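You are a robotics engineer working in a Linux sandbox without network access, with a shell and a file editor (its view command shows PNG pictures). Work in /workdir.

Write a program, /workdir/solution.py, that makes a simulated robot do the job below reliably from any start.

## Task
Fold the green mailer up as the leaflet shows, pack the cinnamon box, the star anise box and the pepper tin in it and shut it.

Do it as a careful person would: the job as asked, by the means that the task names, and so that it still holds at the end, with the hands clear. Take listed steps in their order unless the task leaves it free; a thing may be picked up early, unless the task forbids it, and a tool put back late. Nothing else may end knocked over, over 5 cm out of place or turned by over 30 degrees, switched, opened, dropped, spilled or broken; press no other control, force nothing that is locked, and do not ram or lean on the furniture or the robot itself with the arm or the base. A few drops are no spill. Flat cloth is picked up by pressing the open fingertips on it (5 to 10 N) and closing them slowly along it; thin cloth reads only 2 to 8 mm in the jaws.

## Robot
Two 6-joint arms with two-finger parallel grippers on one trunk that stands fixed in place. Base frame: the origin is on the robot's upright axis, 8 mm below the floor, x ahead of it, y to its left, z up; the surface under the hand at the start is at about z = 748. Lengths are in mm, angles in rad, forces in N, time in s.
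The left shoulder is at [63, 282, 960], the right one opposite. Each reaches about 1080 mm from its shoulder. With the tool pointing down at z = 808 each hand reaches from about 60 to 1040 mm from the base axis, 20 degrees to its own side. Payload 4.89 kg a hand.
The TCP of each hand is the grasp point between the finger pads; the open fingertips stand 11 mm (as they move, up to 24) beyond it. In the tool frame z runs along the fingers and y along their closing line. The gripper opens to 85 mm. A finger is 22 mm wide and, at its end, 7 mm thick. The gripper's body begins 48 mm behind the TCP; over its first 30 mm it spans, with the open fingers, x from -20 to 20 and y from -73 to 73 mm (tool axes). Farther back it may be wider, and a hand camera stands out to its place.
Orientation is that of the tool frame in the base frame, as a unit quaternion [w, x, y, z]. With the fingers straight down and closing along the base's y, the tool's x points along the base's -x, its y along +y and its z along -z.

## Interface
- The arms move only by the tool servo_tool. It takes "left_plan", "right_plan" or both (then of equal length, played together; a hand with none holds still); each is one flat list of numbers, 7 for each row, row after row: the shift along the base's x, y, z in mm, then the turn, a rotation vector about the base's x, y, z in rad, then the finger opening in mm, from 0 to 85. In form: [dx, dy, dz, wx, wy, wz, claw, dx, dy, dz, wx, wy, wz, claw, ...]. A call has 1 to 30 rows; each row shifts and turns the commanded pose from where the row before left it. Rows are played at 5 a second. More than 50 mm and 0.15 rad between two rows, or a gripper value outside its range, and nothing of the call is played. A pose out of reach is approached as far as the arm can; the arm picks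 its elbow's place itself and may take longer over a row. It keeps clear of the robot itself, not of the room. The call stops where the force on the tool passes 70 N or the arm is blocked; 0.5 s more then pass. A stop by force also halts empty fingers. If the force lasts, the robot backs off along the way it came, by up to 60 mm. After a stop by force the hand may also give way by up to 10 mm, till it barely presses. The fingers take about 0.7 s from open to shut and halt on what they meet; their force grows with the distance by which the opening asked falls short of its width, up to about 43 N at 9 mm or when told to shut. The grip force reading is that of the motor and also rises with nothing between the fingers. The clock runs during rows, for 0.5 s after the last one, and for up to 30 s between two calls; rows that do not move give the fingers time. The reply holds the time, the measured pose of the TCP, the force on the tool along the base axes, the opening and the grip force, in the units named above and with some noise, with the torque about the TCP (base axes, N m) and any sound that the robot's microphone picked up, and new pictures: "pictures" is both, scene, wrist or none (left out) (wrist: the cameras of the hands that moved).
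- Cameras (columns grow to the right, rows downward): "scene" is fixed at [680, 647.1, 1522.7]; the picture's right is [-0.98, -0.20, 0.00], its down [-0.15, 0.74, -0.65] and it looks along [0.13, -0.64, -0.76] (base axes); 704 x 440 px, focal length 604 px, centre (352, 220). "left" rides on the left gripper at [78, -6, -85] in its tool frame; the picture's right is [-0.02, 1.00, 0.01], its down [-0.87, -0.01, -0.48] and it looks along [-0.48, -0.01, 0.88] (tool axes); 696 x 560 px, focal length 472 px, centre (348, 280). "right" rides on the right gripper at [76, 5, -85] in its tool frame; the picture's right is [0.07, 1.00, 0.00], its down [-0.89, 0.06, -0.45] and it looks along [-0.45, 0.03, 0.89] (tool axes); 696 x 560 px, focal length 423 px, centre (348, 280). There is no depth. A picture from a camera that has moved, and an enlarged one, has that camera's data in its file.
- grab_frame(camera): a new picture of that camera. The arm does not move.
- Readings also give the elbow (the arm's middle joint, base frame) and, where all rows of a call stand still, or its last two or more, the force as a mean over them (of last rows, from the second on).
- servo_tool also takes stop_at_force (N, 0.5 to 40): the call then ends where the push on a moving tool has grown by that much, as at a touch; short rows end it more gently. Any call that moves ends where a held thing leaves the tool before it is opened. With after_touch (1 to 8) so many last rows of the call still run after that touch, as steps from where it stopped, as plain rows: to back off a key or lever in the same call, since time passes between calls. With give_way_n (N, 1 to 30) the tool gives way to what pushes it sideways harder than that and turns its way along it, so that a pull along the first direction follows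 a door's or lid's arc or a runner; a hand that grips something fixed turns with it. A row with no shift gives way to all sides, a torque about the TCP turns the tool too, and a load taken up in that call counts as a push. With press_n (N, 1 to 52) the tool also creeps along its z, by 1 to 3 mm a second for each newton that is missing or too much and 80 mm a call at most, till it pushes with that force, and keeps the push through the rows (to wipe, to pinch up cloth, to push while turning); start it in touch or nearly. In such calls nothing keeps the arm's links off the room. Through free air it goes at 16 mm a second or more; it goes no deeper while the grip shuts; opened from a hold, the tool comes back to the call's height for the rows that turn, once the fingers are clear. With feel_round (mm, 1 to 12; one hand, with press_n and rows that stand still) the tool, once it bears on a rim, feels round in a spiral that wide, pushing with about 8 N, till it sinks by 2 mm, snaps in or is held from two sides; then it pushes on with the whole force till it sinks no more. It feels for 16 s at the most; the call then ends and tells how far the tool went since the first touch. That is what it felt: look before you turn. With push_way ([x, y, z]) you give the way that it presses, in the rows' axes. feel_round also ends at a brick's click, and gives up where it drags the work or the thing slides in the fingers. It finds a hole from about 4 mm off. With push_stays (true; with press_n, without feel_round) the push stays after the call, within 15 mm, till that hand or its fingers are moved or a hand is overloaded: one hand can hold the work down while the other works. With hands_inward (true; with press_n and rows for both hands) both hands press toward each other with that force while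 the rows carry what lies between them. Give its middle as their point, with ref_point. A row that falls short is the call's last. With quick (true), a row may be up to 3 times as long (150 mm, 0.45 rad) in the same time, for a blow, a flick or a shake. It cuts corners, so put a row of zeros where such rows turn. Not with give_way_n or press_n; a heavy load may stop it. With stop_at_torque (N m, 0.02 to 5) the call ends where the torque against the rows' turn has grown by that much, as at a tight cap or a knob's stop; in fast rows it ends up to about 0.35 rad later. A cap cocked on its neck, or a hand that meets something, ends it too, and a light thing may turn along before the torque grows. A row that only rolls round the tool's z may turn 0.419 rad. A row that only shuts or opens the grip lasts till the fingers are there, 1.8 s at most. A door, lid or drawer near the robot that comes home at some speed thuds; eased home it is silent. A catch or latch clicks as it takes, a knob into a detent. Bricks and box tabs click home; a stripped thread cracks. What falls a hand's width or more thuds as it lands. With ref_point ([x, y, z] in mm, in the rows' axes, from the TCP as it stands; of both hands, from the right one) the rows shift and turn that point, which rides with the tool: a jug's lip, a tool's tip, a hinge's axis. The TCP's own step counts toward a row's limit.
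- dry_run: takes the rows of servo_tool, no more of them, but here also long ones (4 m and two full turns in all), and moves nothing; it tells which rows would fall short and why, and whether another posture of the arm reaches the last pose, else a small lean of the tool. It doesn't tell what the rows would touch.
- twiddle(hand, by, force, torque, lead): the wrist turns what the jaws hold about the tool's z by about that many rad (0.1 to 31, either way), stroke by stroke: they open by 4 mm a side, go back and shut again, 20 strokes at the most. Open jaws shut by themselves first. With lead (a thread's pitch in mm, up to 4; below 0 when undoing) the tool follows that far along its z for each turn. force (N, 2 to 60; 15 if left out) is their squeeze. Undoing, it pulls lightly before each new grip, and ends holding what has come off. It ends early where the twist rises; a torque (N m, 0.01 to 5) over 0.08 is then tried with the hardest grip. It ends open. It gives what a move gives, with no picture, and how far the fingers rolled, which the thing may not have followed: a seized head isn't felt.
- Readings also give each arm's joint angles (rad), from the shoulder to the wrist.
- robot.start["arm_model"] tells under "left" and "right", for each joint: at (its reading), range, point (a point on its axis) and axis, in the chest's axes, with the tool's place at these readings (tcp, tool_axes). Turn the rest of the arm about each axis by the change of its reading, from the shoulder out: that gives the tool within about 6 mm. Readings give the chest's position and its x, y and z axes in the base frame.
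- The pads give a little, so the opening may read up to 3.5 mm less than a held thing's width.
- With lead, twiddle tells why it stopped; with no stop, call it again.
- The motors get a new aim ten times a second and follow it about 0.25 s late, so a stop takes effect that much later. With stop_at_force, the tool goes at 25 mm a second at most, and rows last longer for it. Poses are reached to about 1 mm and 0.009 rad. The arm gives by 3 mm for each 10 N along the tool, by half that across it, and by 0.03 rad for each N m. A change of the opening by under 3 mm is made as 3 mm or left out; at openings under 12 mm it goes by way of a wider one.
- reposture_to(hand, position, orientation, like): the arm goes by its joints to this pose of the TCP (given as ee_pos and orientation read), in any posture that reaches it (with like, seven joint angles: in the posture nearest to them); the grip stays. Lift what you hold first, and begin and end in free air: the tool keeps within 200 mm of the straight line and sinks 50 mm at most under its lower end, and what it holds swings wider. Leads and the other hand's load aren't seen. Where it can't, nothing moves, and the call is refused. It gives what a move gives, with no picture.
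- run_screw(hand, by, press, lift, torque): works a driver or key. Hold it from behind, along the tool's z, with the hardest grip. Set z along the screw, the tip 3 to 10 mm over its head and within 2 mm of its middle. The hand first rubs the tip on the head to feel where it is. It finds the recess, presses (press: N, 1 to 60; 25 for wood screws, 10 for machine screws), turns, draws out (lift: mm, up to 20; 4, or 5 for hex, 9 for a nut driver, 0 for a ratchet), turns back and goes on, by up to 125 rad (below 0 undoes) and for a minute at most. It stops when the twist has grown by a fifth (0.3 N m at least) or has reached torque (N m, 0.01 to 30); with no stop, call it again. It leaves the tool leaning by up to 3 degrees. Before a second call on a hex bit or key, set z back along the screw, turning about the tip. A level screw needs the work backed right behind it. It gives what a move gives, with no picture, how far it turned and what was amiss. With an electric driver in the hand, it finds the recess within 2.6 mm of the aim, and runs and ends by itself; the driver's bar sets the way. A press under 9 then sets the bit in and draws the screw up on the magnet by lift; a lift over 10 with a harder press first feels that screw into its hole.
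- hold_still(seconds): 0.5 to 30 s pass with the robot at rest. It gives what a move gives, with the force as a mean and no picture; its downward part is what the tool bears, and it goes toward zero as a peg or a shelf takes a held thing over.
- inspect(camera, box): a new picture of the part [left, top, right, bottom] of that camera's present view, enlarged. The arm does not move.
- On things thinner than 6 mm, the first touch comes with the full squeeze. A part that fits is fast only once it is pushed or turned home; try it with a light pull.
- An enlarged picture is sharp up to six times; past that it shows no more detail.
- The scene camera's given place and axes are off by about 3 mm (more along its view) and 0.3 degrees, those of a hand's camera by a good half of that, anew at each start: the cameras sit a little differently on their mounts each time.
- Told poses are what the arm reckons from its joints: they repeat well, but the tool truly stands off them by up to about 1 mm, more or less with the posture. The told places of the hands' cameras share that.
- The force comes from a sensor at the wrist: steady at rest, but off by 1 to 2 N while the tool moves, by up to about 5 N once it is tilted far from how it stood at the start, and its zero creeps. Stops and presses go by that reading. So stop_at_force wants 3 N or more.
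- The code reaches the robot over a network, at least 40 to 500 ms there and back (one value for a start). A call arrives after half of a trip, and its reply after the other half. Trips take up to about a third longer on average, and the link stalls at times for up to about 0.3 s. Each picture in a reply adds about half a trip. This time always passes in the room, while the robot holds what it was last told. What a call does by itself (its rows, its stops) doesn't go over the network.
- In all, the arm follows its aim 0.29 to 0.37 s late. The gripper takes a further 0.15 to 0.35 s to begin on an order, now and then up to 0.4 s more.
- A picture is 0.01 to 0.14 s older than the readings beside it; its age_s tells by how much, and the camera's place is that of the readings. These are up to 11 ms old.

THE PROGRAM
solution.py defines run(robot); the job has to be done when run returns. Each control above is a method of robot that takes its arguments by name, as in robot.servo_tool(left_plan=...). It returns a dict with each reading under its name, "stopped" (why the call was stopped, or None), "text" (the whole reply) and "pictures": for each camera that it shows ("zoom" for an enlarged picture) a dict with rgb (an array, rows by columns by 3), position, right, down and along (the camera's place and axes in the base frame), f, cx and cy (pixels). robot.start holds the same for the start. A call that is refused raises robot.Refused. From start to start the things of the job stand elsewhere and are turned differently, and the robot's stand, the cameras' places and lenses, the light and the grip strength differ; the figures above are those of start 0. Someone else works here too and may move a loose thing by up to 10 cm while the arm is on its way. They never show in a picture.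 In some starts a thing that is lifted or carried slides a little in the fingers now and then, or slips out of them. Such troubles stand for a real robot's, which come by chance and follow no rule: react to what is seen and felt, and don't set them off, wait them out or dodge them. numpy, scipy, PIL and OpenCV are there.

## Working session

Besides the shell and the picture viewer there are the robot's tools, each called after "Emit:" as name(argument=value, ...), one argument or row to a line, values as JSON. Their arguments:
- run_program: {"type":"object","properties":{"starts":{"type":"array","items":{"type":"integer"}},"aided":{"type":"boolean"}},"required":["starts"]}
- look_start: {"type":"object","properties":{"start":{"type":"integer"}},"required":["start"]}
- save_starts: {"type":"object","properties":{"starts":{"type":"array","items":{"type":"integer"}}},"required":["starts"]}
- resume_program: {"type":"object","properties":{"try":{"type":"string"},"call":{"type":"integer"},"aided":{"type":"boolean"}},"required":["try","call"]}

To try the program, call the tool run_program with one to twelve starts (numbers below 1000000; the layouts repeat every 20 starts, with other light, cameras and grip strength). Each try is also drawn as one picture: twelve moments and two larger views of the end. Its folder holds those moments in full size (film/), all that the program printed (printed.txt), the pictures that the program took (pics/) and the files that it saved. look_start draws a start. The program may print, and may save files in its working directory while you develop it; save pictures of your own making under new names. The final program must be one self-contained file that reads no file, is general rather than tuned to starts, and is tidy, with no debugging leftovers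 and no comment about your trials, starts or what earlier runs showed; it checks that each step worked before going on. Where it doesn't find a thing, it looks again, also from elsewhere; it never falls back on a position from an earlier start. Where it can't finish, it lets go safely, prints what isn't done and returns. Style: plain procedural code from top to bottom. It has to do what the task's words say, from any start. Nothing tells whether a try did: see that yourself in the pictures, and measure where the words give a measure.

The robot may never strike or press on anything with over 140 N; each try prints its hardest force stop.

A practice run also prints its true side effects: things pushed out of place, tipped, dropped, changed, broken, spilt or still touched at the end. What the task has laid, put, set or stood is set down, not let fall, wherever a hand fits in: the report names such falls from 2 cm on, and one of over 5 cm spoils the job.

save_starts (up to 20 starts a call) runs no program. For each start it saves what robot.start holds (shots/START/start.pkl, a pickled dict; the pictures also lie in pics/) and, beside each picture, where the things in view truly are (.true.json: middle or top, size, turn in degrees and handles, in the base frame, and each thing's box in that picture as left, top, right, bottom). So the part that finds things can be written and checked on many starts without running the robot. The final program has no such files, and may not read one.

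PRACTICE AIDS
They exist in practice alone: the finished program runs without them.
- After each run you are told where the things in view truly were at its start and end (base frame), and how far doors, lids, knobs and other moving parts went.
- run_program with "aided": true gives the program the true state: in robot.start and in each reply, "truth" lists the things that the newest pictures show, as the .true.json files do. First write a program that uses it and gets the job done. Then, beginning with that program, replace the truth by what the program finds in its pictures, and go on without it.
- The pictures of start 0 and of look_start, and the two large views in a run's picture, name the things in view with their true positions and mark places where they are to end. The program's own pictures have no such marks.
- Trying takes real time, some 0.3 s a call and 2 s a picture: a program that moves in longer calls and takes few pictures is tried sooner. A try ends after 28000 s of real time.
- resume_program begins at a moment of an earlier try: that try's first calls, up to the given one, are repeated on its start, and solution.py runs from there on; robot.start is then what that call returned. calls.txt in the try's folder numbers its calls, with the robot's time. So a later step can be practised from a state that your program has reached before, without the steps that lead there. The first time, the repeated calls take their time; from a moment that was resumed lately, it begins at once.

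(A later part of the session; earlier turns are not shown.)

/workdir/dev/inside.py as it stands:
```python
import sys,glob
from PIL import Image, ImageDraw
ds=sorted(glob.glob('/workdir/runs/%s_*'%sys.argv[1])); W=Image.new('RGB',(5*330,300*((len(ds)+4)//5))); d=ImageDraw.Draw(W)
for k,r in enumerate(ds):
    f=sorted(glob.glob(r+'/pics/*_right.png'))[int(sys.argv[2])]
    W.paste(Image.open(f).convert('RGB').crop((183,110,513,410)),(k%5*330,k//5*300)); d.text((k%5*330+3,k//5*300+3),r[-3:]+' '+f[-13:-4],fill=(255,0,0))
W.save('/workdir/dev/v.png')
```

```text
truly, at the start (base frame, mm): green mailer middle [665.0, 73.0, 739.0], turned -104.0 degrees; cinnamon box middle [724.0, -356.0, 747.0], turned -151.0 degrees; green mailer inside top [669.0, 73.0, 741.0], turned -104.0 degrees; star anise box middle [573.0, 270.0, 747.0], turned 45.0 degrees; pepper tin middle [758.0, 295.0, 747.0], turned -114.0 degrees; green mailer right inner wall middle [623.0, -93.0, 739.0], turned to -0.0 degrees (shut 90.0, open 0.0); green mailer right wall top middle [630.0, -65.0, 739.0], turned to -0.0 degrees (shut 90.0, open 0.0); green mailer right front ear middle [566.0, -9.0, 739.0], turned to -0.0 degrees (shut 90.0, open 0.0); green mailer right outer wall middle [638.0, -35.0, 739.0], turned to -0.0 degrees (shut 90.0, open 0.0); green mailer right back ear middle [713.0, -46.0, 739.0], turned to 0.0 degrees (shut 90.0, open 0.0); green mailer front wall middle [591.0, 92.0, 739.0], turned to 0.0 degrees (shut 90.0, open 0.0); green mailer left inner wall middle [707.0, 240.0, 739.0], turned to -0.0 degrees (shut 90.0, open 0.0); green mailer left front ear middle [617.0, 193.0, 739.0], turned to -0.0 degrees (shut 90.0, open 0.0); green mailer left wall top middle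 [700.0, 212.0, 739.0], turned to -0.0 degrees (shut 90.0, open 0.0); green mailer right lid wing middle [790.0, -54.0, 739.0], turned to 0.0 degrees (shut 90.0, open 0.0); green mailer left outer wall middle [692.0, 182.0, 739.0], turned to -0.0 degrees (shut 90.0, open 0.0)
truly, at the end (base frame, mm): green mailer left wall top middle [645.0, 104.0, 793.0], turned to 91.8 degrees (shut 90.0, open 0.0); green mailer right wall top middle [645.0, -61.0, 793.0], turned to 91.6 degrees (shut 90.0, open 0.0); green mailer left lid wing middle [647.0, 94.0, 772.0], turned to 92.8 degrees (shut 90.0, open 0.0); green mailer left outer wall middle [645.0, 107.0, 766.0], turned to 89.5 degrees (shut 90.0, open 0.0); green mailer right outer wall middle [645.0, -64.0, 766.0], turned to 89.5 degrees (shut 90.0, open 0.0); green mailer right lid wing middle [646.0, -52.0, 772.0], turned to 92.3 degrees (shut 90.0, open 0.0); green mailer left inner wall middle [645.0, 100.0, 767.0], turned to 87.4 degrees (shut 90.0, open 0.0); green mailer right inner wall middle [645.0, -57.0, 767.0], turned to 87.6 degrees (shut 90.0, open 0.0); green mailer lid middle [646.0, 21.0, 791.0], turned to 91.5 degrees (shut 90.0, open 0.0); green mailer front wall middle [595.0, 21.0, 766.0], turned to 89.6 degrees (shut 90.0, open 0.0); green mailer tuck flap middle [598.0, 21.0, 766.0], turned to 88.0 degrees (shut 90.0, open 0.0); green mailer back wall middle [695.0, 21.0, 766.0], turned to 90.9 degrees (shut 90.0, open 0.0)
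truly, parts that move: green mailer right inner wall turns from 90 (shut) to 0 (open) degrees: -0 at the start, -0 to 109.8 on the way, 87.6 at the end; green mailer right wall top turns from 90 (shut) to 0 (open) degrees: -0 at the start, -0.1 to 98.4 on the way, 91.6 at the end; green mailer right front ear turns from 90 (shut) to 0 (open) degrees: -0 at the start, -7.8 to 172 on the way, 89.4 at the end; green mailer right outer wall turns from 90 (shut) to 0 (open) degrees: -0 at the start, -0.1 to 91 on the way, 89.5 at the end; green mailer right back ear turns from 90 (shut) to 0 (open) degrees: 0 at the start, -39.1 to 171 on the way, 89.4 at the end; green mailer front wall turns from 90 (shut) to 0 (open) degrees: 0 at the start, 0 to 140.2 on the way, 89.6 at the end; green mailer left inner wall turns from 90 (shut) to 0 (open) degrees: -0 at the start, -0 to 100.1 on the way, 87.4 at the end; green mailer left front ear turns from 90 (shut) to 0 (open) degrees: -0 at the start, -7.8 to 172 on the way, 89.4 at the end
Trouble in trying to raise the lid: stopped in row 2 (left hand): the force on the tool passed its limit at 70 N (the readings are from after the stop); the commanded pose is now the measured one

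start 274: the program ran to its end; ended at 1059 s after 459 calls; force stops 1, the hardest at 70 N; side effects: none; picture: runs/088_start274/film.png
truly, at the start (base frame, mm): green mailer middle [662.0, 26.0, 732.0], turned -88.0 degrees; cinnamon box middle [748.0, -293.0, 740.0], turned 147.0 degrees; green mailer inside top [667.0, 27.0, 733.0], turned -88.0 degrees; star anise box middle [857.0, 236.0, 739.0], turned -5.0 degrees; pepper tin middle [625.0, 286.0, 739.0], turned 14.0 degrees; green mailer right inner wall middle [668.0, -168.0, 732.0], turned to -0.0 degrees (shut 90.0, open 0.0); green mailer right wall top middle [667.0, -134.0, 732.0], turned to -0.0 degrees (shut 90.0, open 0.0); green mailer right outer wall middle [666.0, -100.0, 732.0], turned to -0.0 degrees (shut 90.0, open 0.0); green mailer right back ear middle [749.0, -87.0, 732.0], turned to 0.0 degrees (shut 90.0, open 0.0); green mailer right front ear middle [582.0, -92.0, 732.0], turned to -0.0 degrees (shut 90.0, open 0.0); green mailer right lid wing middle [834.0, -75.0, 732.0], turned to 0.0 degrees (shut 90.0, open 0.0); green mailer left inner wall middle [656.0, 220.0, 732.0], turned to -0.0 degrees (shut 90.0, open 0.0); green mailer back wall middle [747.0, 29.0, 732.0], turned to -0.0 degrees (shut 90.0, open 0.0); green mailer left wall top middle [657.0, 187.0, 732.0], turned to -0.0 degrees (shut 90.0, open 0.0); green mailer front wall middle [578.0, 24.0, 732.0], turned to 0.0 degrees (shut 90.0, open 0.0); green mailer left outer wall middle [658.0, 153.0, 732.0], turned to -0.0 degrees (shut 90.0, open 0.0)
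truly, at the end (base frame, mm): green mailer right wall top middle [659.0, -76.0, 793.0], turned to 90.0 degrees (shut 90.0, open 0.0); green mailer left wall top middle [663.0, 109.0, 793.0], turned to 89.8 degrees (shut 90.0, open 0.0); green mailer left front ear middle [632.0, 109.0, 761.0], turned to 89.5 degrees (shut 90.0, open 0.0); green mailer right lid wing middle [660.0, -67.0, 768.0], turned to 92.7 degrees (shut 90.0, open 0.0); green mailer right outer wall middle [659.0, -79.0, 763.0], turned to 89.6 degrees (shut 90.0, open 0.0); green mailer right inner wall middle [659.0, -72.0, 763.0], turned to 89.3 degrees (shut 90.0, open 0.0); green mailer left lid wing middle [664.0, 100.0, 768.0], turned to 91.1 degrees (shut 90.0, open 0.0); green mailer left outer wall middle [663.0, 112.0, 763.0], turned to 89.6 degrees (shut 90.0, open 0.0); green mailer left inner wall middle [663.0, 105.0, 763.0], turned to 89.5 degrees (shut 90.0, open 0.0); green mailer lid middle [661.0, 16.0, 791.0], turned to 91.4 degrees (shut 90.0, open 0.0); green mailer front wall middle [606.0, 17.0, 762.0], turned to 89.3 degrees (shut 90.0, open 0.0); green mailer tuck flap middle [609.0, 17.0, 761.0], turned to 88.2 degrees (shut 90.0, open 0.0); green mailer back wall middle [715.0, 15.0, 763.0], turned to 91.1 degrees (shut 90.0, open 0.0)
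truly, parts that move: green mailer right inner wall turns from 90 (shut) to 0 (open) degrees: -0 at the start, -0.1 to 99 on the way, 89.3 at the end; green mailer right wall top turns from 90 (shut) to 0 (open) degrees: -0 at the start, -0.1 to 98.4 on the way, 90 at the end; green mailer right outer wall turns from 90 (shut) to 0 (open) degrees: -0 at the start, -0.1 to 90.2 on the way, 89.6 at the end; green mailer right back ear turns from 90 (shut) to 0 (open) degrees: 0 at the start, -33.7 to 172 on the way, 89.5 at the end; green mailer right front ear turns from 90 (shut) to 0 (open) degrees: -0 at the start, -11.2 to 172 on the way, 89.5 at the end; green mailer right lid wing turns from 90 (shut) to 0 (open) degrees: 0 at the start, 0 to 172 on the way, 92.7 at the end; green mailer left inner wall turns from 90 (shut) to 0 (open) degrees: -0 at the start, -0 to 103.7 on the way, 89.5 at the end; green mailer back wall turns from 90 (shut) to 0 (open) degrees: -0 at the start, -0 to 149.4 on the way, 91.1 at the end
Trouble in trying to raise the lid: stopped in row 3 (left hand): the force on the tool passed its limit at 70 N (the readings are from after the stop); the commanded pose is now the measured one

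start 275: the program ran to its end; ended at 1110 s after 443 calls; force stops 0; side effects: none; picture: runs/088_start275/film.png
truly, at the start (base frame, mm): green mailer middle [434.0, -64.0, 734.0], turned -93.0 degrees; cinnamon box middle [566.0, 238.0, 742.0], turned 101.0 degrees; green mailer inside top [438.0, -64.0, 736.0], turned -93.0 degrees; star anise box middle [513.0, 371.0, 741.0], turned -126.0 degrees; pepper tin middle [420.0, -296.0, 741.0], turned -52.0 degrees; green mailer right lid wing middle [583.0, -170.0, 734.0], turned to 0.0 degrees (shut 90.0, open 0.0); green mailer right back ear middle [505.0, -176.0, 734.0], turned to 0.0 degrees (shut 90.0, open 0.0); green mailer right inner wall middle [424.0, -240.0, 734.0], turned to -0.0 degrees (shut 90.0, open 0.0); green mailer right wall top middle [426.0, -211.0, 734.0], turned to -0.0 degrees (shut 90.0, open 0.0); green mailer lid middle [588.0, -72.0, 734.0], turned to -0.0 degrees (shut 90.0, open 0.0); green mailer left inner wall middle [443.0, 111.0, 734.0], turned to -0.0 degrees (shut 90.0, open 0.0); green mailer right outer wall middle [427.0, -180.0, 734.0], turned to -0.0 degrees (shut 90.0, open 0.0); green mailer tuck flap middle [661.0, -76.0, 734.0], turned to -0.0 degrees (shut 90.0, open 0.0); green mailer left wall top middle [442.0, 82.0, 734.0], turned to -0.0 degrees (shut 90.0, open 0.0); green mailer back wall middle [512.0, -68.0, 734.0], turned to -0.0 degrees (shut 90.0, open 0.0); green mailer left back ear middle [516.0, 40.0, 734.0], turned to 0.0 degrees (shut 90.0, open 0.0)
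truly, at the end (base frame, mm): green mailer middle [456.0, -17.0, 734.0], turned -88.0 degrees; green mailer left wall top middle [452.0, 69.0, 788.0], turned to 91.3 degrees (shut 90.0, open 0.0); green mailer right wall top middle [459.0, -103.0, 788.0], turned to 91.3 degrees (shut 90.0, open 0.0); green mailer left lid wing middle [454.0, 60.0, 767.0], turned to 93.1 degrees (shut 90.0, open 0.0); green mailer right lid wing middle [459.0, -94.0, 767.0], turned to 94.4 degrees (shut 90.0, open 0.0); green mailer left outer wall middle [452.0, 73.0, 761.0], turned to 89.5 degrees (shut 90.0, open 0.0); green mailer right outer wall middle [459.0, -107.0, 761.0], turned to 89.5 degrees (shut 90.0, open 0.0); green mailer right inner wall middle [459.0, -99.0, 762.0], turned to 87.9 degrees (shut 90.0, open 0.0); green mailer left inner wall middle [452.0, 65.0, 762.0], turned to 87.9 degrees (shut 90.0, open 0.0); green mailer lid middle [456.0, -17.0, 786.0], turned to 91.1 degrees (shut 90.0, open 0.0); green mailer front wall middle [404.0, -19.0, 761.0], turned to 89.4 degrees (shut 90.0, open 0.0); green mailer tuck flap middle [407.0, -19.0, 761.0], turned to 88.4 degrees (shut 90.0, open 0.0); green mailer back wall middle [506.0, -15.0, 761.0], turned to 91.1 degrees (shut 90.0, open 0.0)
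truly, parts that move: green mailer right lid wing turns from 90 (shut) to 0 (open) degrees: 0 at the start, 0 to 172 on the way, 94.4 at the end; green mailer right back ear turns from 90 (shut) to 0 (open) degrees: 0 at the start, -56.4 to 172 on the way, 89.4 at the end; green mailer right inner wall turns from 90 (shut) to 0 (open) degrees: -0 at the start, -0 to 108.7 on the way, 87.9 at the end; green mailer right wall top turns from 90 (shut) to 0 (open) degrees: -0 at the start, -0 to 98.3 on the way, 91.3 at the end; green mailer lid turns from 90 (shut) to 0 (open) degrees: -0 at the start, -25.8 to 91.1 on the way, 91.1 at the end; green mailer left inner wall turns from 90 (shut) to 0 (open) degrees: -0 at the start, -0 to 108.1 on the way, 87.9 at the end; green mailer right outer wall turns from 90 (shut) to 0 (open) degrees: -0 at the start, -0.1 to 90.9 on the way, 89.5 at the end; green mailer tuck flap turns from 90 (shut) to 0 (open) degrees: -0 at the start, -0 to 122.7 on the way, 88.4 at the end

start 276: the program ran to its end; ended at 1030 s after 454 calls; force stops 0; side effects: none; picture: runs/088_start276/film.png
truly, at the start (base frame, mm): green mailer middle [417.0, -52.0, 741.0], turned -52.0 degrees; cinnamon box middle [390.0, 239.0, 749.0], turned -177.0 degrees; green mailer inside top [420.0, -49.0, 742.0], turned -52.0 degrees; star anise box middle [317.0, -290.0, 749.0], turned 76.0 degrees; pepper tin middle [527.0, 253.0, 748.0], turned 102.0 degrees; green mailer left lid wing middle [495.0, 134.0, 741.0], turned to 0.0 degrees (shut 90.0, open 0.0); green mailer tuck flap middle [621.0, 108.0, 741.0], turned to -0.0 degrees (shut 90.0, open 0.0); green mailer right inner wall middle [532.0, -200.0, 741.0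], turned to -0.0 degrees (shut 90.0, open 0.0); green mailer right wall top middle [511.0, -173.0, 741.0], turned to -0.0 degrees (shut 90.0, open 0.0); green mailer right outer wall middle [489.0, -145.0, 741.0], turned to -0.0 degrees (shut 90.0, open 0.0); green mailer right back ear middle [551.0, -83.0, 741.0], turned to 0.0 degrees (shut 90.0, open 0.0); green mailer right front ear middle [414.0, -190.0, 741.0], turned to -0.0 degrees (shut 90.0, open 0.0); green mailer lid middle [555.0, 56.0, 741.0], turned to -0.0 degrees (shut 90.0, open 0.0); green mailer left back ear middle [419.0, 86.0, 741.0], turned to 0.0 degrees (shut 90.0, open 0.0); mailer leaflet middle [776.0, 30.0, 872.0], turned -91.0 degrees; green mailer right lid wing middle [616.0, -21.0, 741.0], turned to 0.0 degrees (shut 90.0, open 0.0)
truly, at the end (base frame, mm): green mailer right wall top middle [453.0, -101.0, 805.0], turned to 89.5 degrees (shut 90.0, open 0.0); green mailer left wall top middle [451.0, 64.0, 805.0], turned to 89.7 degrees (shut 90.0, open 0.0); green mailer right lid wing middle [454.0, -92.0, 779.0], turned to 91.8 degrees (shut 90.0, open 0.0); green mailer right outer wall middle [453.0, -104.0, 773.0], turned to 89.6 degrees (shut 90.0, open 0.0); green mailer right inner wall middle [453.0, -97.0, 774.0], turned to 89.8 degrees (shut 90.0, open 0.0); green mailer left lid wing middle [452.0, 55.0, 779.0], turned to 92.5 degrees (shut 90.0, open 0.0); green mailer left outer wall middle [451.0, 68.0, 773.0], turned to 89.6 degrees (shut 90.0, open 0.0); green mailer left inner wall middle [451.0, 61.0, 774.0], turned to 89.7 degrees (shut 90.0, open 0.0); green mailer lid middle [452.0, -18.0, 802.0], turned to 91.5 degrees (shut 90.0, open 0.0); green mailer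 front wall middle [395.0, -19.0, 773.0], turned to 89.5 degrees (shut 90.0, open 0.0); green mailer tuck flap middle [398.0, -19.0, 772.0], turned to 88.1 degrees (shut 90.0, open 0.0); green mailer back wall middle [508.0, -18.0, 773.0], turned to 90.9 degrees (shut 90.0, open 0.0); mailer leaflet middle [776.0, 30.0, 872.0], turned -91.0 degrees
truly, parts that move: green mailer left lid wing turns from 90 (shut) to 0 (open) degrees: 0 at the start, 0 to 172 on the way, 92.5 at the end; green mailer tuck flap turns from 90 (shut) to 0 (open) degrees: -0 at the start, -0.5 to 119.1 on the way, 88.1 at the end; green mailer right inner wall turns from 90 (shut) to 0 (open) degrees: -0 at the start, -0.1 to 108.5 on the way, 89.8 at the end; green mailer right wall top turns from 90 (shut) to 0 (open) degrees: -0 at the start, -0.1 to 99 on the way, 89.5 at the end; green mailer right outer wall turns from 90 (shut) to 0 (open) degrees: -0 at the start, -0.1 to 90.4 on the way, 89.6 at the end; green mailer right back ear turns from 90 (shut) to 0 (open) degrees: 0 at the start, -50.3 to 172 on the way, 89.5 at the end; green mailer right front ear turns from 90 (shut) to 0 (open) degrees: -0 at the start, -18.8 to 172 on the way, 89.5 at the end; green mailer lid turns from 90 (shut) to 0 (open) degrees: -0 at the start, -23 to 91.5 on the way, 91.5 at the end

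start 277: the program ran to its end; ended at 1007 s after 449 calls; force stops 0; side effects: none; picture: runs/088_start277/film.png
truly, at the start (base frame, mm): green mailer middle [760.0, 12.0, 734.0], turned -160.0 degrees; cinnamon box middle [926.0, 184.0, 742.0], turned 139.0 degrees; green mailer inside top [762.0, 8.0, 735.0], turned -160.0 degrees; star anise box middle [528.0, -204.0, 741.0], turned 165.0 degrees; pepper tin middle [840.0, 263.0, 742.0], turned 31.0 degrees; green mailer right lid wing middle [722.0, -177.0, 734.0], turned to 0.0 degrees (shut 90.0, open 0.0); green mailer right back ear middle [683.0, -102.0, 734.0], turned to 0.0 degrees (shut 90.0, open 0.0); green mailer right inner wall middle [590.0, -49.0, 734.0], turned to -0.0 degrees (shut 90.0, open 0.0); green mailer right wall top middle [619.0, -38.0, 734.0], turned to -0.0 degrees (shut 90.0, open 0.0); green mailer right outer wall middle [648.0, -28.0, 734.0], turned to -0.0 degrees (shut 90.0, open 0.0); green mailer lid middle [815.0, -144.0, 734.0], turned to -0.0 degrees (shut 90.0, open 0.0); green mailer back wall middle [788.0, -67.0, 734.0], turned to -0.0 degrees (shut 90.0, open 0.0); green mailer tuck flap middle [841.0, -217.0, 734.0], turned to -0.0 degrees (shut 90.0, open 0.0); green mailer right front ear middle [628.0, 52.0, 734.0], turned to -0.0 degrees (shut 90.0, open 0.0); green mailer front wall middle [732.0, 90.0, 734.0], turned to 0.0 degrees (shut 90.0, open 0.0); green mailer left lid wing middle [909.0, -111.0, 734.0], turned to 0.0 degrees (shut 90.0, open 0.0)
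truly, at the end (base frame, mm): green mailer left wall top middle [707.0, 65.0, 789.0], turned to 93.4 degrees (shut 90.0, open 0.0); green mailer right wall top middle [707.0, -109.0, 789.0], turned to 93.4 degrees (shut 90.0, open 0.0); green mailer left outer wall middle [707.0, 69.0, 762.0], turned to 89.5 degrees (shut 90.0, open 0.0); green mailer left lid wing middle [708.0, 56.0, 767.0], turned to 92.3 degrees (shut 90.0, open 0.0); green mailer left inner wall middle [707.0, 61.0, 762.0], turned to 85.9 degrees (shut 90.0, open 0.0); green mailer right outer wall middle [707.0, -113.0, 762.0], turned to 89.5 degrees (shut 90.0, open 0.0); green mailer right lid wing middle [708.0, -101.0, 767.0], turned to 91.5 degrees (shut 90.0, open 0.0); green mailer right inner wall middle [707.0, -106.0, 762.0], turned to 85.9 degrees (shut 90.0, open 0.0); green mailer front wall middle [651.0, -22.0, 761.0], turned to 89.5 degrees (shut 90.0, open 0.0); green mailer lid middle [707.0, -22.0, 787.0], turned to 91.5 degrees (shut 90.0, open 0.0); green mailer tuck flap middle [654.0, -22.0, 761.0], turned to 88.0 degrees (shut 90.0, open 0.0); green mailer back wall middle [762.0, -22.0, 762.0], turned to 90.9 degrees (shut 90.0, open 0.0)
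truly, parts that move: green mailer right lid wing turns from 90 (shut) to 0 (open) degrees: 0 at the start, 0 to 172 on the way, 91.5 at the end; green mailer right back ear turns from 90 (shut) to 0 (open) degrees: 0 at the start, -46.4 to 172 on the way, 89.5 at the end; green mailer right inner wall turns from 90 (shut) to 0 (open) degrees: -0 at the start, -0 to 98.2 on the way, 85.9 at the end; green mailer right wall top turns from 90 (shut) to 0 (open) degrees: -0 at the start, -0 to 98.1 on the way, 93.4 at the end; green mailer right outer wall turns from 90 (shut) to 0 (open) degrees: -0 at the start, -0 to 90.9 on the way, 89.5 at the end; green mailer lid turns from 90 (shut) to 0 (open) degrees: -0 at the start, -27.4 to 91.5 on the way, 91.5 at the end; green mailer back wall turns from 90 (shut) to 0 (open) degrees: -0 at the start, -0 to 152.6 on the way, 90.9 at the end; green mailer tuck flap turns from 90 (shut) to 0 (open) degrees: -0 at the start, -0.3 to 120 on the way, 88 at the end

start 278: the program ran to its end; ended at 1072 s after 460 calls; force stops 0; side effects: none; picture: runs/088_start278/film.png
truly, at the start (base frame, mm): green mailer middle [381.0, -8.0, 735.0], turned -80.0 degrees; cinnamon box middle [308.0, 247.0, 743.0], turned -21.0 degrees; green mailer inside top [385.0, -7.0, 736.0], turned -80.0 degrees; star anise box middle [500.0, 264.0, 743.0], turned -19.0 degrees; pepper tin middle [419.0, -268.0, 742.0], turned -146.0 degrees; mailer leaflet middle [832.0, -79.0, 866.0], turned -88.0 degrees; green mailer left lid wing middle [516.0, 109.0, 735.0], turned to 0.0 degrees (shut 90.0, open 0.0); green mailer right lid wing middle [548.0, -72.0, 735.0], turned to 0.0 degrees (shut 90.0, open 0.0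); green mailer left back ear middle [438.0, 107.0, 735.0], turned to 0.0 degrees (shut 90.0, open 0.0); green mailer left inner wall middle [351.0, 159.0, 735.0], turned to -0.0 degrees (shut 90.0, open 0.0); green mailer right back ear middle [474.0, -97.0, 735.0], turned to 0.0 degrees (shut 90.0, open 0.0); green mailer left wall top middle [356.0, 130.0, 735.0], turned to -0.0 degrees (shut 90.0, open 0.0); green mailer tuck flap middle [603.0, 31.0, 735.0], turned to -0.0 degrees (shut 90.0, open 0.0); green mailer left outer wall middle [362.0, 101.0, 735.0], turned to -0.0 degrees (shut 90.0, open 0.0); green mailer right inner wall middle [411.0, -175.0, 735.0], turned to -0.0 degrees (shut 90.0, open 0.0); green mailer lid middle [532.0, 19.0, 735.0], turned to -0.0 degrees (shut 90.0, open 0.0)
truly, at the end (base frame, mm): green mailer left wall top middle [456.0, 81.0, 788.0], turned to 89.9 degrees (shut 90.0, open 0.0); green mailer right wall top middle [461.0, -81.0, 788.0], turned to 89.7 degrees (shut 90.0, open 0.0); green mailer left lid wing middle [458.0, 72.0, 767.0], turned to 92.4 degrees (shut 90.0, open 0.0); green mailer left outer wall middle [456.0, 85.0, 761.0], turned to 89.5 degrees (shut 90.0, open 0.0); green mailer right lid wing middle [462.0, -72.0, 767.0], turned to 92.4 degrees (shut 90.0, open 0.0); green mailer right outer wall middle [461.0, -85.0, 761.0], turned to 89.5 degrees (shut 90.0, open 0.0); green mailer left inner wall middle [456.0, 78.0, 762.0], turned to 89.4 degrees (shut 90.0, open 0.0); green mailer right inner wall middle [461.0, -78.0, 762.0], turned to 89.5 degrees (shut 90.0, open 0.0); green mailer lid middle [459.0, 0.0, 786.0], turned to 91.3 degrees (shut 90.0, open 0.0); green mailer front wall middle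 [407.0, -1.0, 761.0], turned to 89.6 degrees (shut 90.0, open 0.0); green mailer tuck flap middle [410.0, -1.0, 761.0], turned to 88.2 degrees (shut 90.0, open 0.0); green mailer back wall middle [509.0, 1.0, 761.0], turned to 90.9 degrees (shut 90.0, open 0.0)
truly, parts that move: green mailer left lid wing turns from 90 (shut) to 0 (open) degrees: 0 at the start, 0 to 172 on the way, 92.4 at the end; green mailer right lid wing turns from 90 (shut) to 0 (open) degrees: 0 at the start, 0 to 172 on the way, 92.4 at the end; green mailer left back ear turns from 90 (shut) to 0 (open) degrees: 0 at the start, -45.7 to 172 on the way, 89.4 at the end; green mailer left inner wall turns from 90 (shut) to 0 (open) degrees: -0 at the start, -0 to 99.9 on the way, 89.4 at the end; green mailer right back ear turns from 90 (shut) to 0 (open) degrees: 0 at the start, -45.7 to 171.6 on the way, 89.4 at the end; green mailer left wall top turns from 90 (shut) to 0 (open) degrees: -0 at the start, -0.5 to 98.4 on the way, 89.9 at the end; green mailer tuck flap turns from 90 (shut) to 0 (open) degrees: -0 at the start, -0 to 122.8 on the way, 88.2 at the end; green mailer left outer wall turns from 90 (shut) to 0 (open) degrees: -0 at the start, -0.1 to 91.2 on the way, 89.5 at the end

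start 279: the program ran to its end; ended at 1156 s after 449 calls; force stops 0; side effects: none; picture: runs/088_start279/film.png
truly, at the start (base frame, mm): green mailer middle [494.0, -29.0, 745.0], turned -101.0 degrees; green mailer inside top [499.0, -30.0, 747.0], turned -101.0 degrees; star anise box middle [662.0, 318.0, 752.0], turned 53.0 degrees; pepper tin middle [712.0, 132.0, 752.0], turned 137.0 degrees; green mailer right back ear middle [556.0, -158.0, 745.0], turned to 0.0 degrees (shut 90.0, open 0.0); green mailer right lid wing middle [642.0, -164.0, 745.0], turned to 0.0 degrees (shut 90.0, open 0.0); green mailer left inner wall middle [530.0, 158.0, 745.0], turned to -0.0 degrees (shut 90.0, open 0.0); green mailer left wall top middle [524.0, 127.0, 745.0], turned to -0.0 degrees (shut 90.0, open 0.0); green mailer right wall top middle [465.0, -185.0, 745.0], turned to -0.0 degrees (shut 90.0, open 0.0); green mailer right outer wall middle [471.0, -152.0, 745.0], turned to -0.0 degrees (shut 90.0, open 0.0); green mailer right inner wall middle [459.0, -216.0, 745.0], turned to -0.0 degrees (shut 90.0, open 0.0); green mailer left outer wall middle [518.0, 94.0, 745.0], turned to -0.0 degrees (shut 90.0, open 0.0); green mailer back wall middle [579.0, -45.0, 745.0], turned to -0.0 degrees (shut 90.0, open 0.0); green mailer left front ear middle [433.0, 101.0, 745.0], turned to -0.0 degrees (shut 90.0, open 0.0); green mailer lid middle [661.0, -60.0, 745.0], turned to -0.0 degrees (shut 90.0, open 0.0); green mailer left back ear middle [599.0, 69.0, 745.0], turned to 0.0 degrees (shut 90.0, open 0.0)
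truly, at the end (base frame, mm): green mailer right wall top middle [476.0, -114.0, 805.0], turned to 90.3 degrees (shut 90.0, open 0.0); green mailer left wall top middle [477.0, 70.0, 805.0], turned to 90.2 degrees (shut 90.0, open 0.0); green mailer right lid wing middle [478.0, -104.0, 781.0], turned to 93.5 degrees (shut 90.0, open 0.0); green mailer right outer wall middle [476.0, -117.0, 775.0], turned to 89.5 degrees (shut 90.0, open 0.0); green mailer left lid wing middle [478.0, 61.0, 781.0], turned to 92.6 degrees (shut 90.0, open 0.0); green mailer right inner wall middle [476.0, -110.0, 776.0], turned to 89.0 degrees (shut 90.0, open 0.0); green mailer left outer wall middle [477.0, 74.0, 775.0], turned to 89.5 degrees (shut 90.0, open 0.0); green mailer left inner wall middle [477.0, 66.0, 776.0], turned to 89.1 degrees (shut 90.0, open 0.0); green mailer lid middle [477.0, -22.0, 803.0], turned to 91.5 degrees (shut 90.0, open 0.0); green mailer front wall middle [421.0, -21.0, 775.0], turned to 89.5 degrees (shut 90.0, open 0.0); green mailer tuck flap middle [424.0, -22.0, 774.0], turned to 88.1 degrees (shut 90.0, open 0.0); green mailer back wall middle [532.0, -22.0, 775.0], turned to 91.0 degrees (shut 90.0, open 0.0)
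truly, parts that move: green mailer right back ear turns from 90 (shut) to 0 (open) degrees: 0 at the start, -41.6 to 172 on the way, 89.5 at the end; green mailer right lid wing turns from 90 (shut) to 0 (open) degrees: 0 at the start, -0.2 to 172 on the way, 93.5 at the end; green mailer left inner wall turns from 90 (shut) to 0 (open) degrees: -0 at the start, -0 to 109.6 on the way, 89.1 at the end; green mailer left wall top turns from 90 (shut) to 0 (open) degrees: -0 at the start, -0.5 to 97.3 on the way, 90.2 at the end; green mailer right wall top turns from 90 (shut) to 0 (open) degrees: -0 at the start, -0 to 98.3 on the way, 90.3 at the end; green mailer right outer wall turns from 90 (shut) to 0 (open) degrees: -0 at the start, -0.1 to 91 on the way, 89.5 at the end; green mailer right inner wall turns from 90 (shut) to 0 (open) degrees: -0 at the start, -0 to 109.1 on the way, 89 at the end; green mailer left outer wall turns from 90 (shut) to 0 (open) degrees: -0 at the start, -0.1 to 90.9 on the way, 89.5 at the end
```

```bash
cd /workdir && ls && ls src dev && wc -l solution.py src/*.py && cmp solution.py dev/final_v5.py
```

```text
dev
pics
runs
shots
solution.py
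src
start0
dev:
armcheck.py
bench_blank.py
bench_spice.py
bench_start.py
bs_show.py
build.py
drop.sh
e1.py
e10.py
e11.py
e12.py
e13.py
e2.py
e3.py
e4.py
e5.py
e6.py
e7.py
e8.py
e9.py
final_v1.py
final_v2.py
final_v3.py
final_v4.py
final_v5.py
hook.py
inject.py
inside.py
kin.py
l.png
last.sh
layouts.py
lg.sh
lib0.py
lib1.py
lies.py
m0.png
m1.png
mont.py
odd.sh
off.py
probe.py
probe2.py
rect.py
rep.py
rollstat.py
s_lid.py
s_pack.py
s_sides.py
s_walls.py
smoke.py
snaps.py
truth.py
v.png
vt1.py
vt2.py
x1.py
x2.py

src:
a_head.py
b_motion.py
c_vision.py
d_place.py
e_spices.py
f_fold.py
g_run.py
  1370 solution.py
   139 src/a_head.py
   187 src/b_motion.py
   242 src/c_vision.py
   115 src/d_place.py
   261 src/e_spices.py
   361 src/f_fold.py
    65 src/g_run.py
  2740 total
```

```bash
cd /workdir && python3 dev/inside.py 088 -2; ls runs | tail -12; ls runs/088_start273; cat runs/088_start273/printed.txt; cat runs/088_start274/printed.txt
```

```text
086_start263
087_start263
088_start270
088_start271
088_start272
088_start273
088_start274
088_start275
088_start276
088_start277
088_start278
088_start279
calls.txt
film
film.png
pics
printed.txt
solution.py
Trouble in trying to raise the lid: stopped in row 2 (left hand): the force on the tool passed its limit at 70 N (the readings are from after the stop); the commanded pose is now the measured one
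Trouble in trying to raise the lid: stopped in row 3 (left hand): the force on the tool passed its limit at 70 N (the readings are from after the stop); the commanded pose is now the measured one
```

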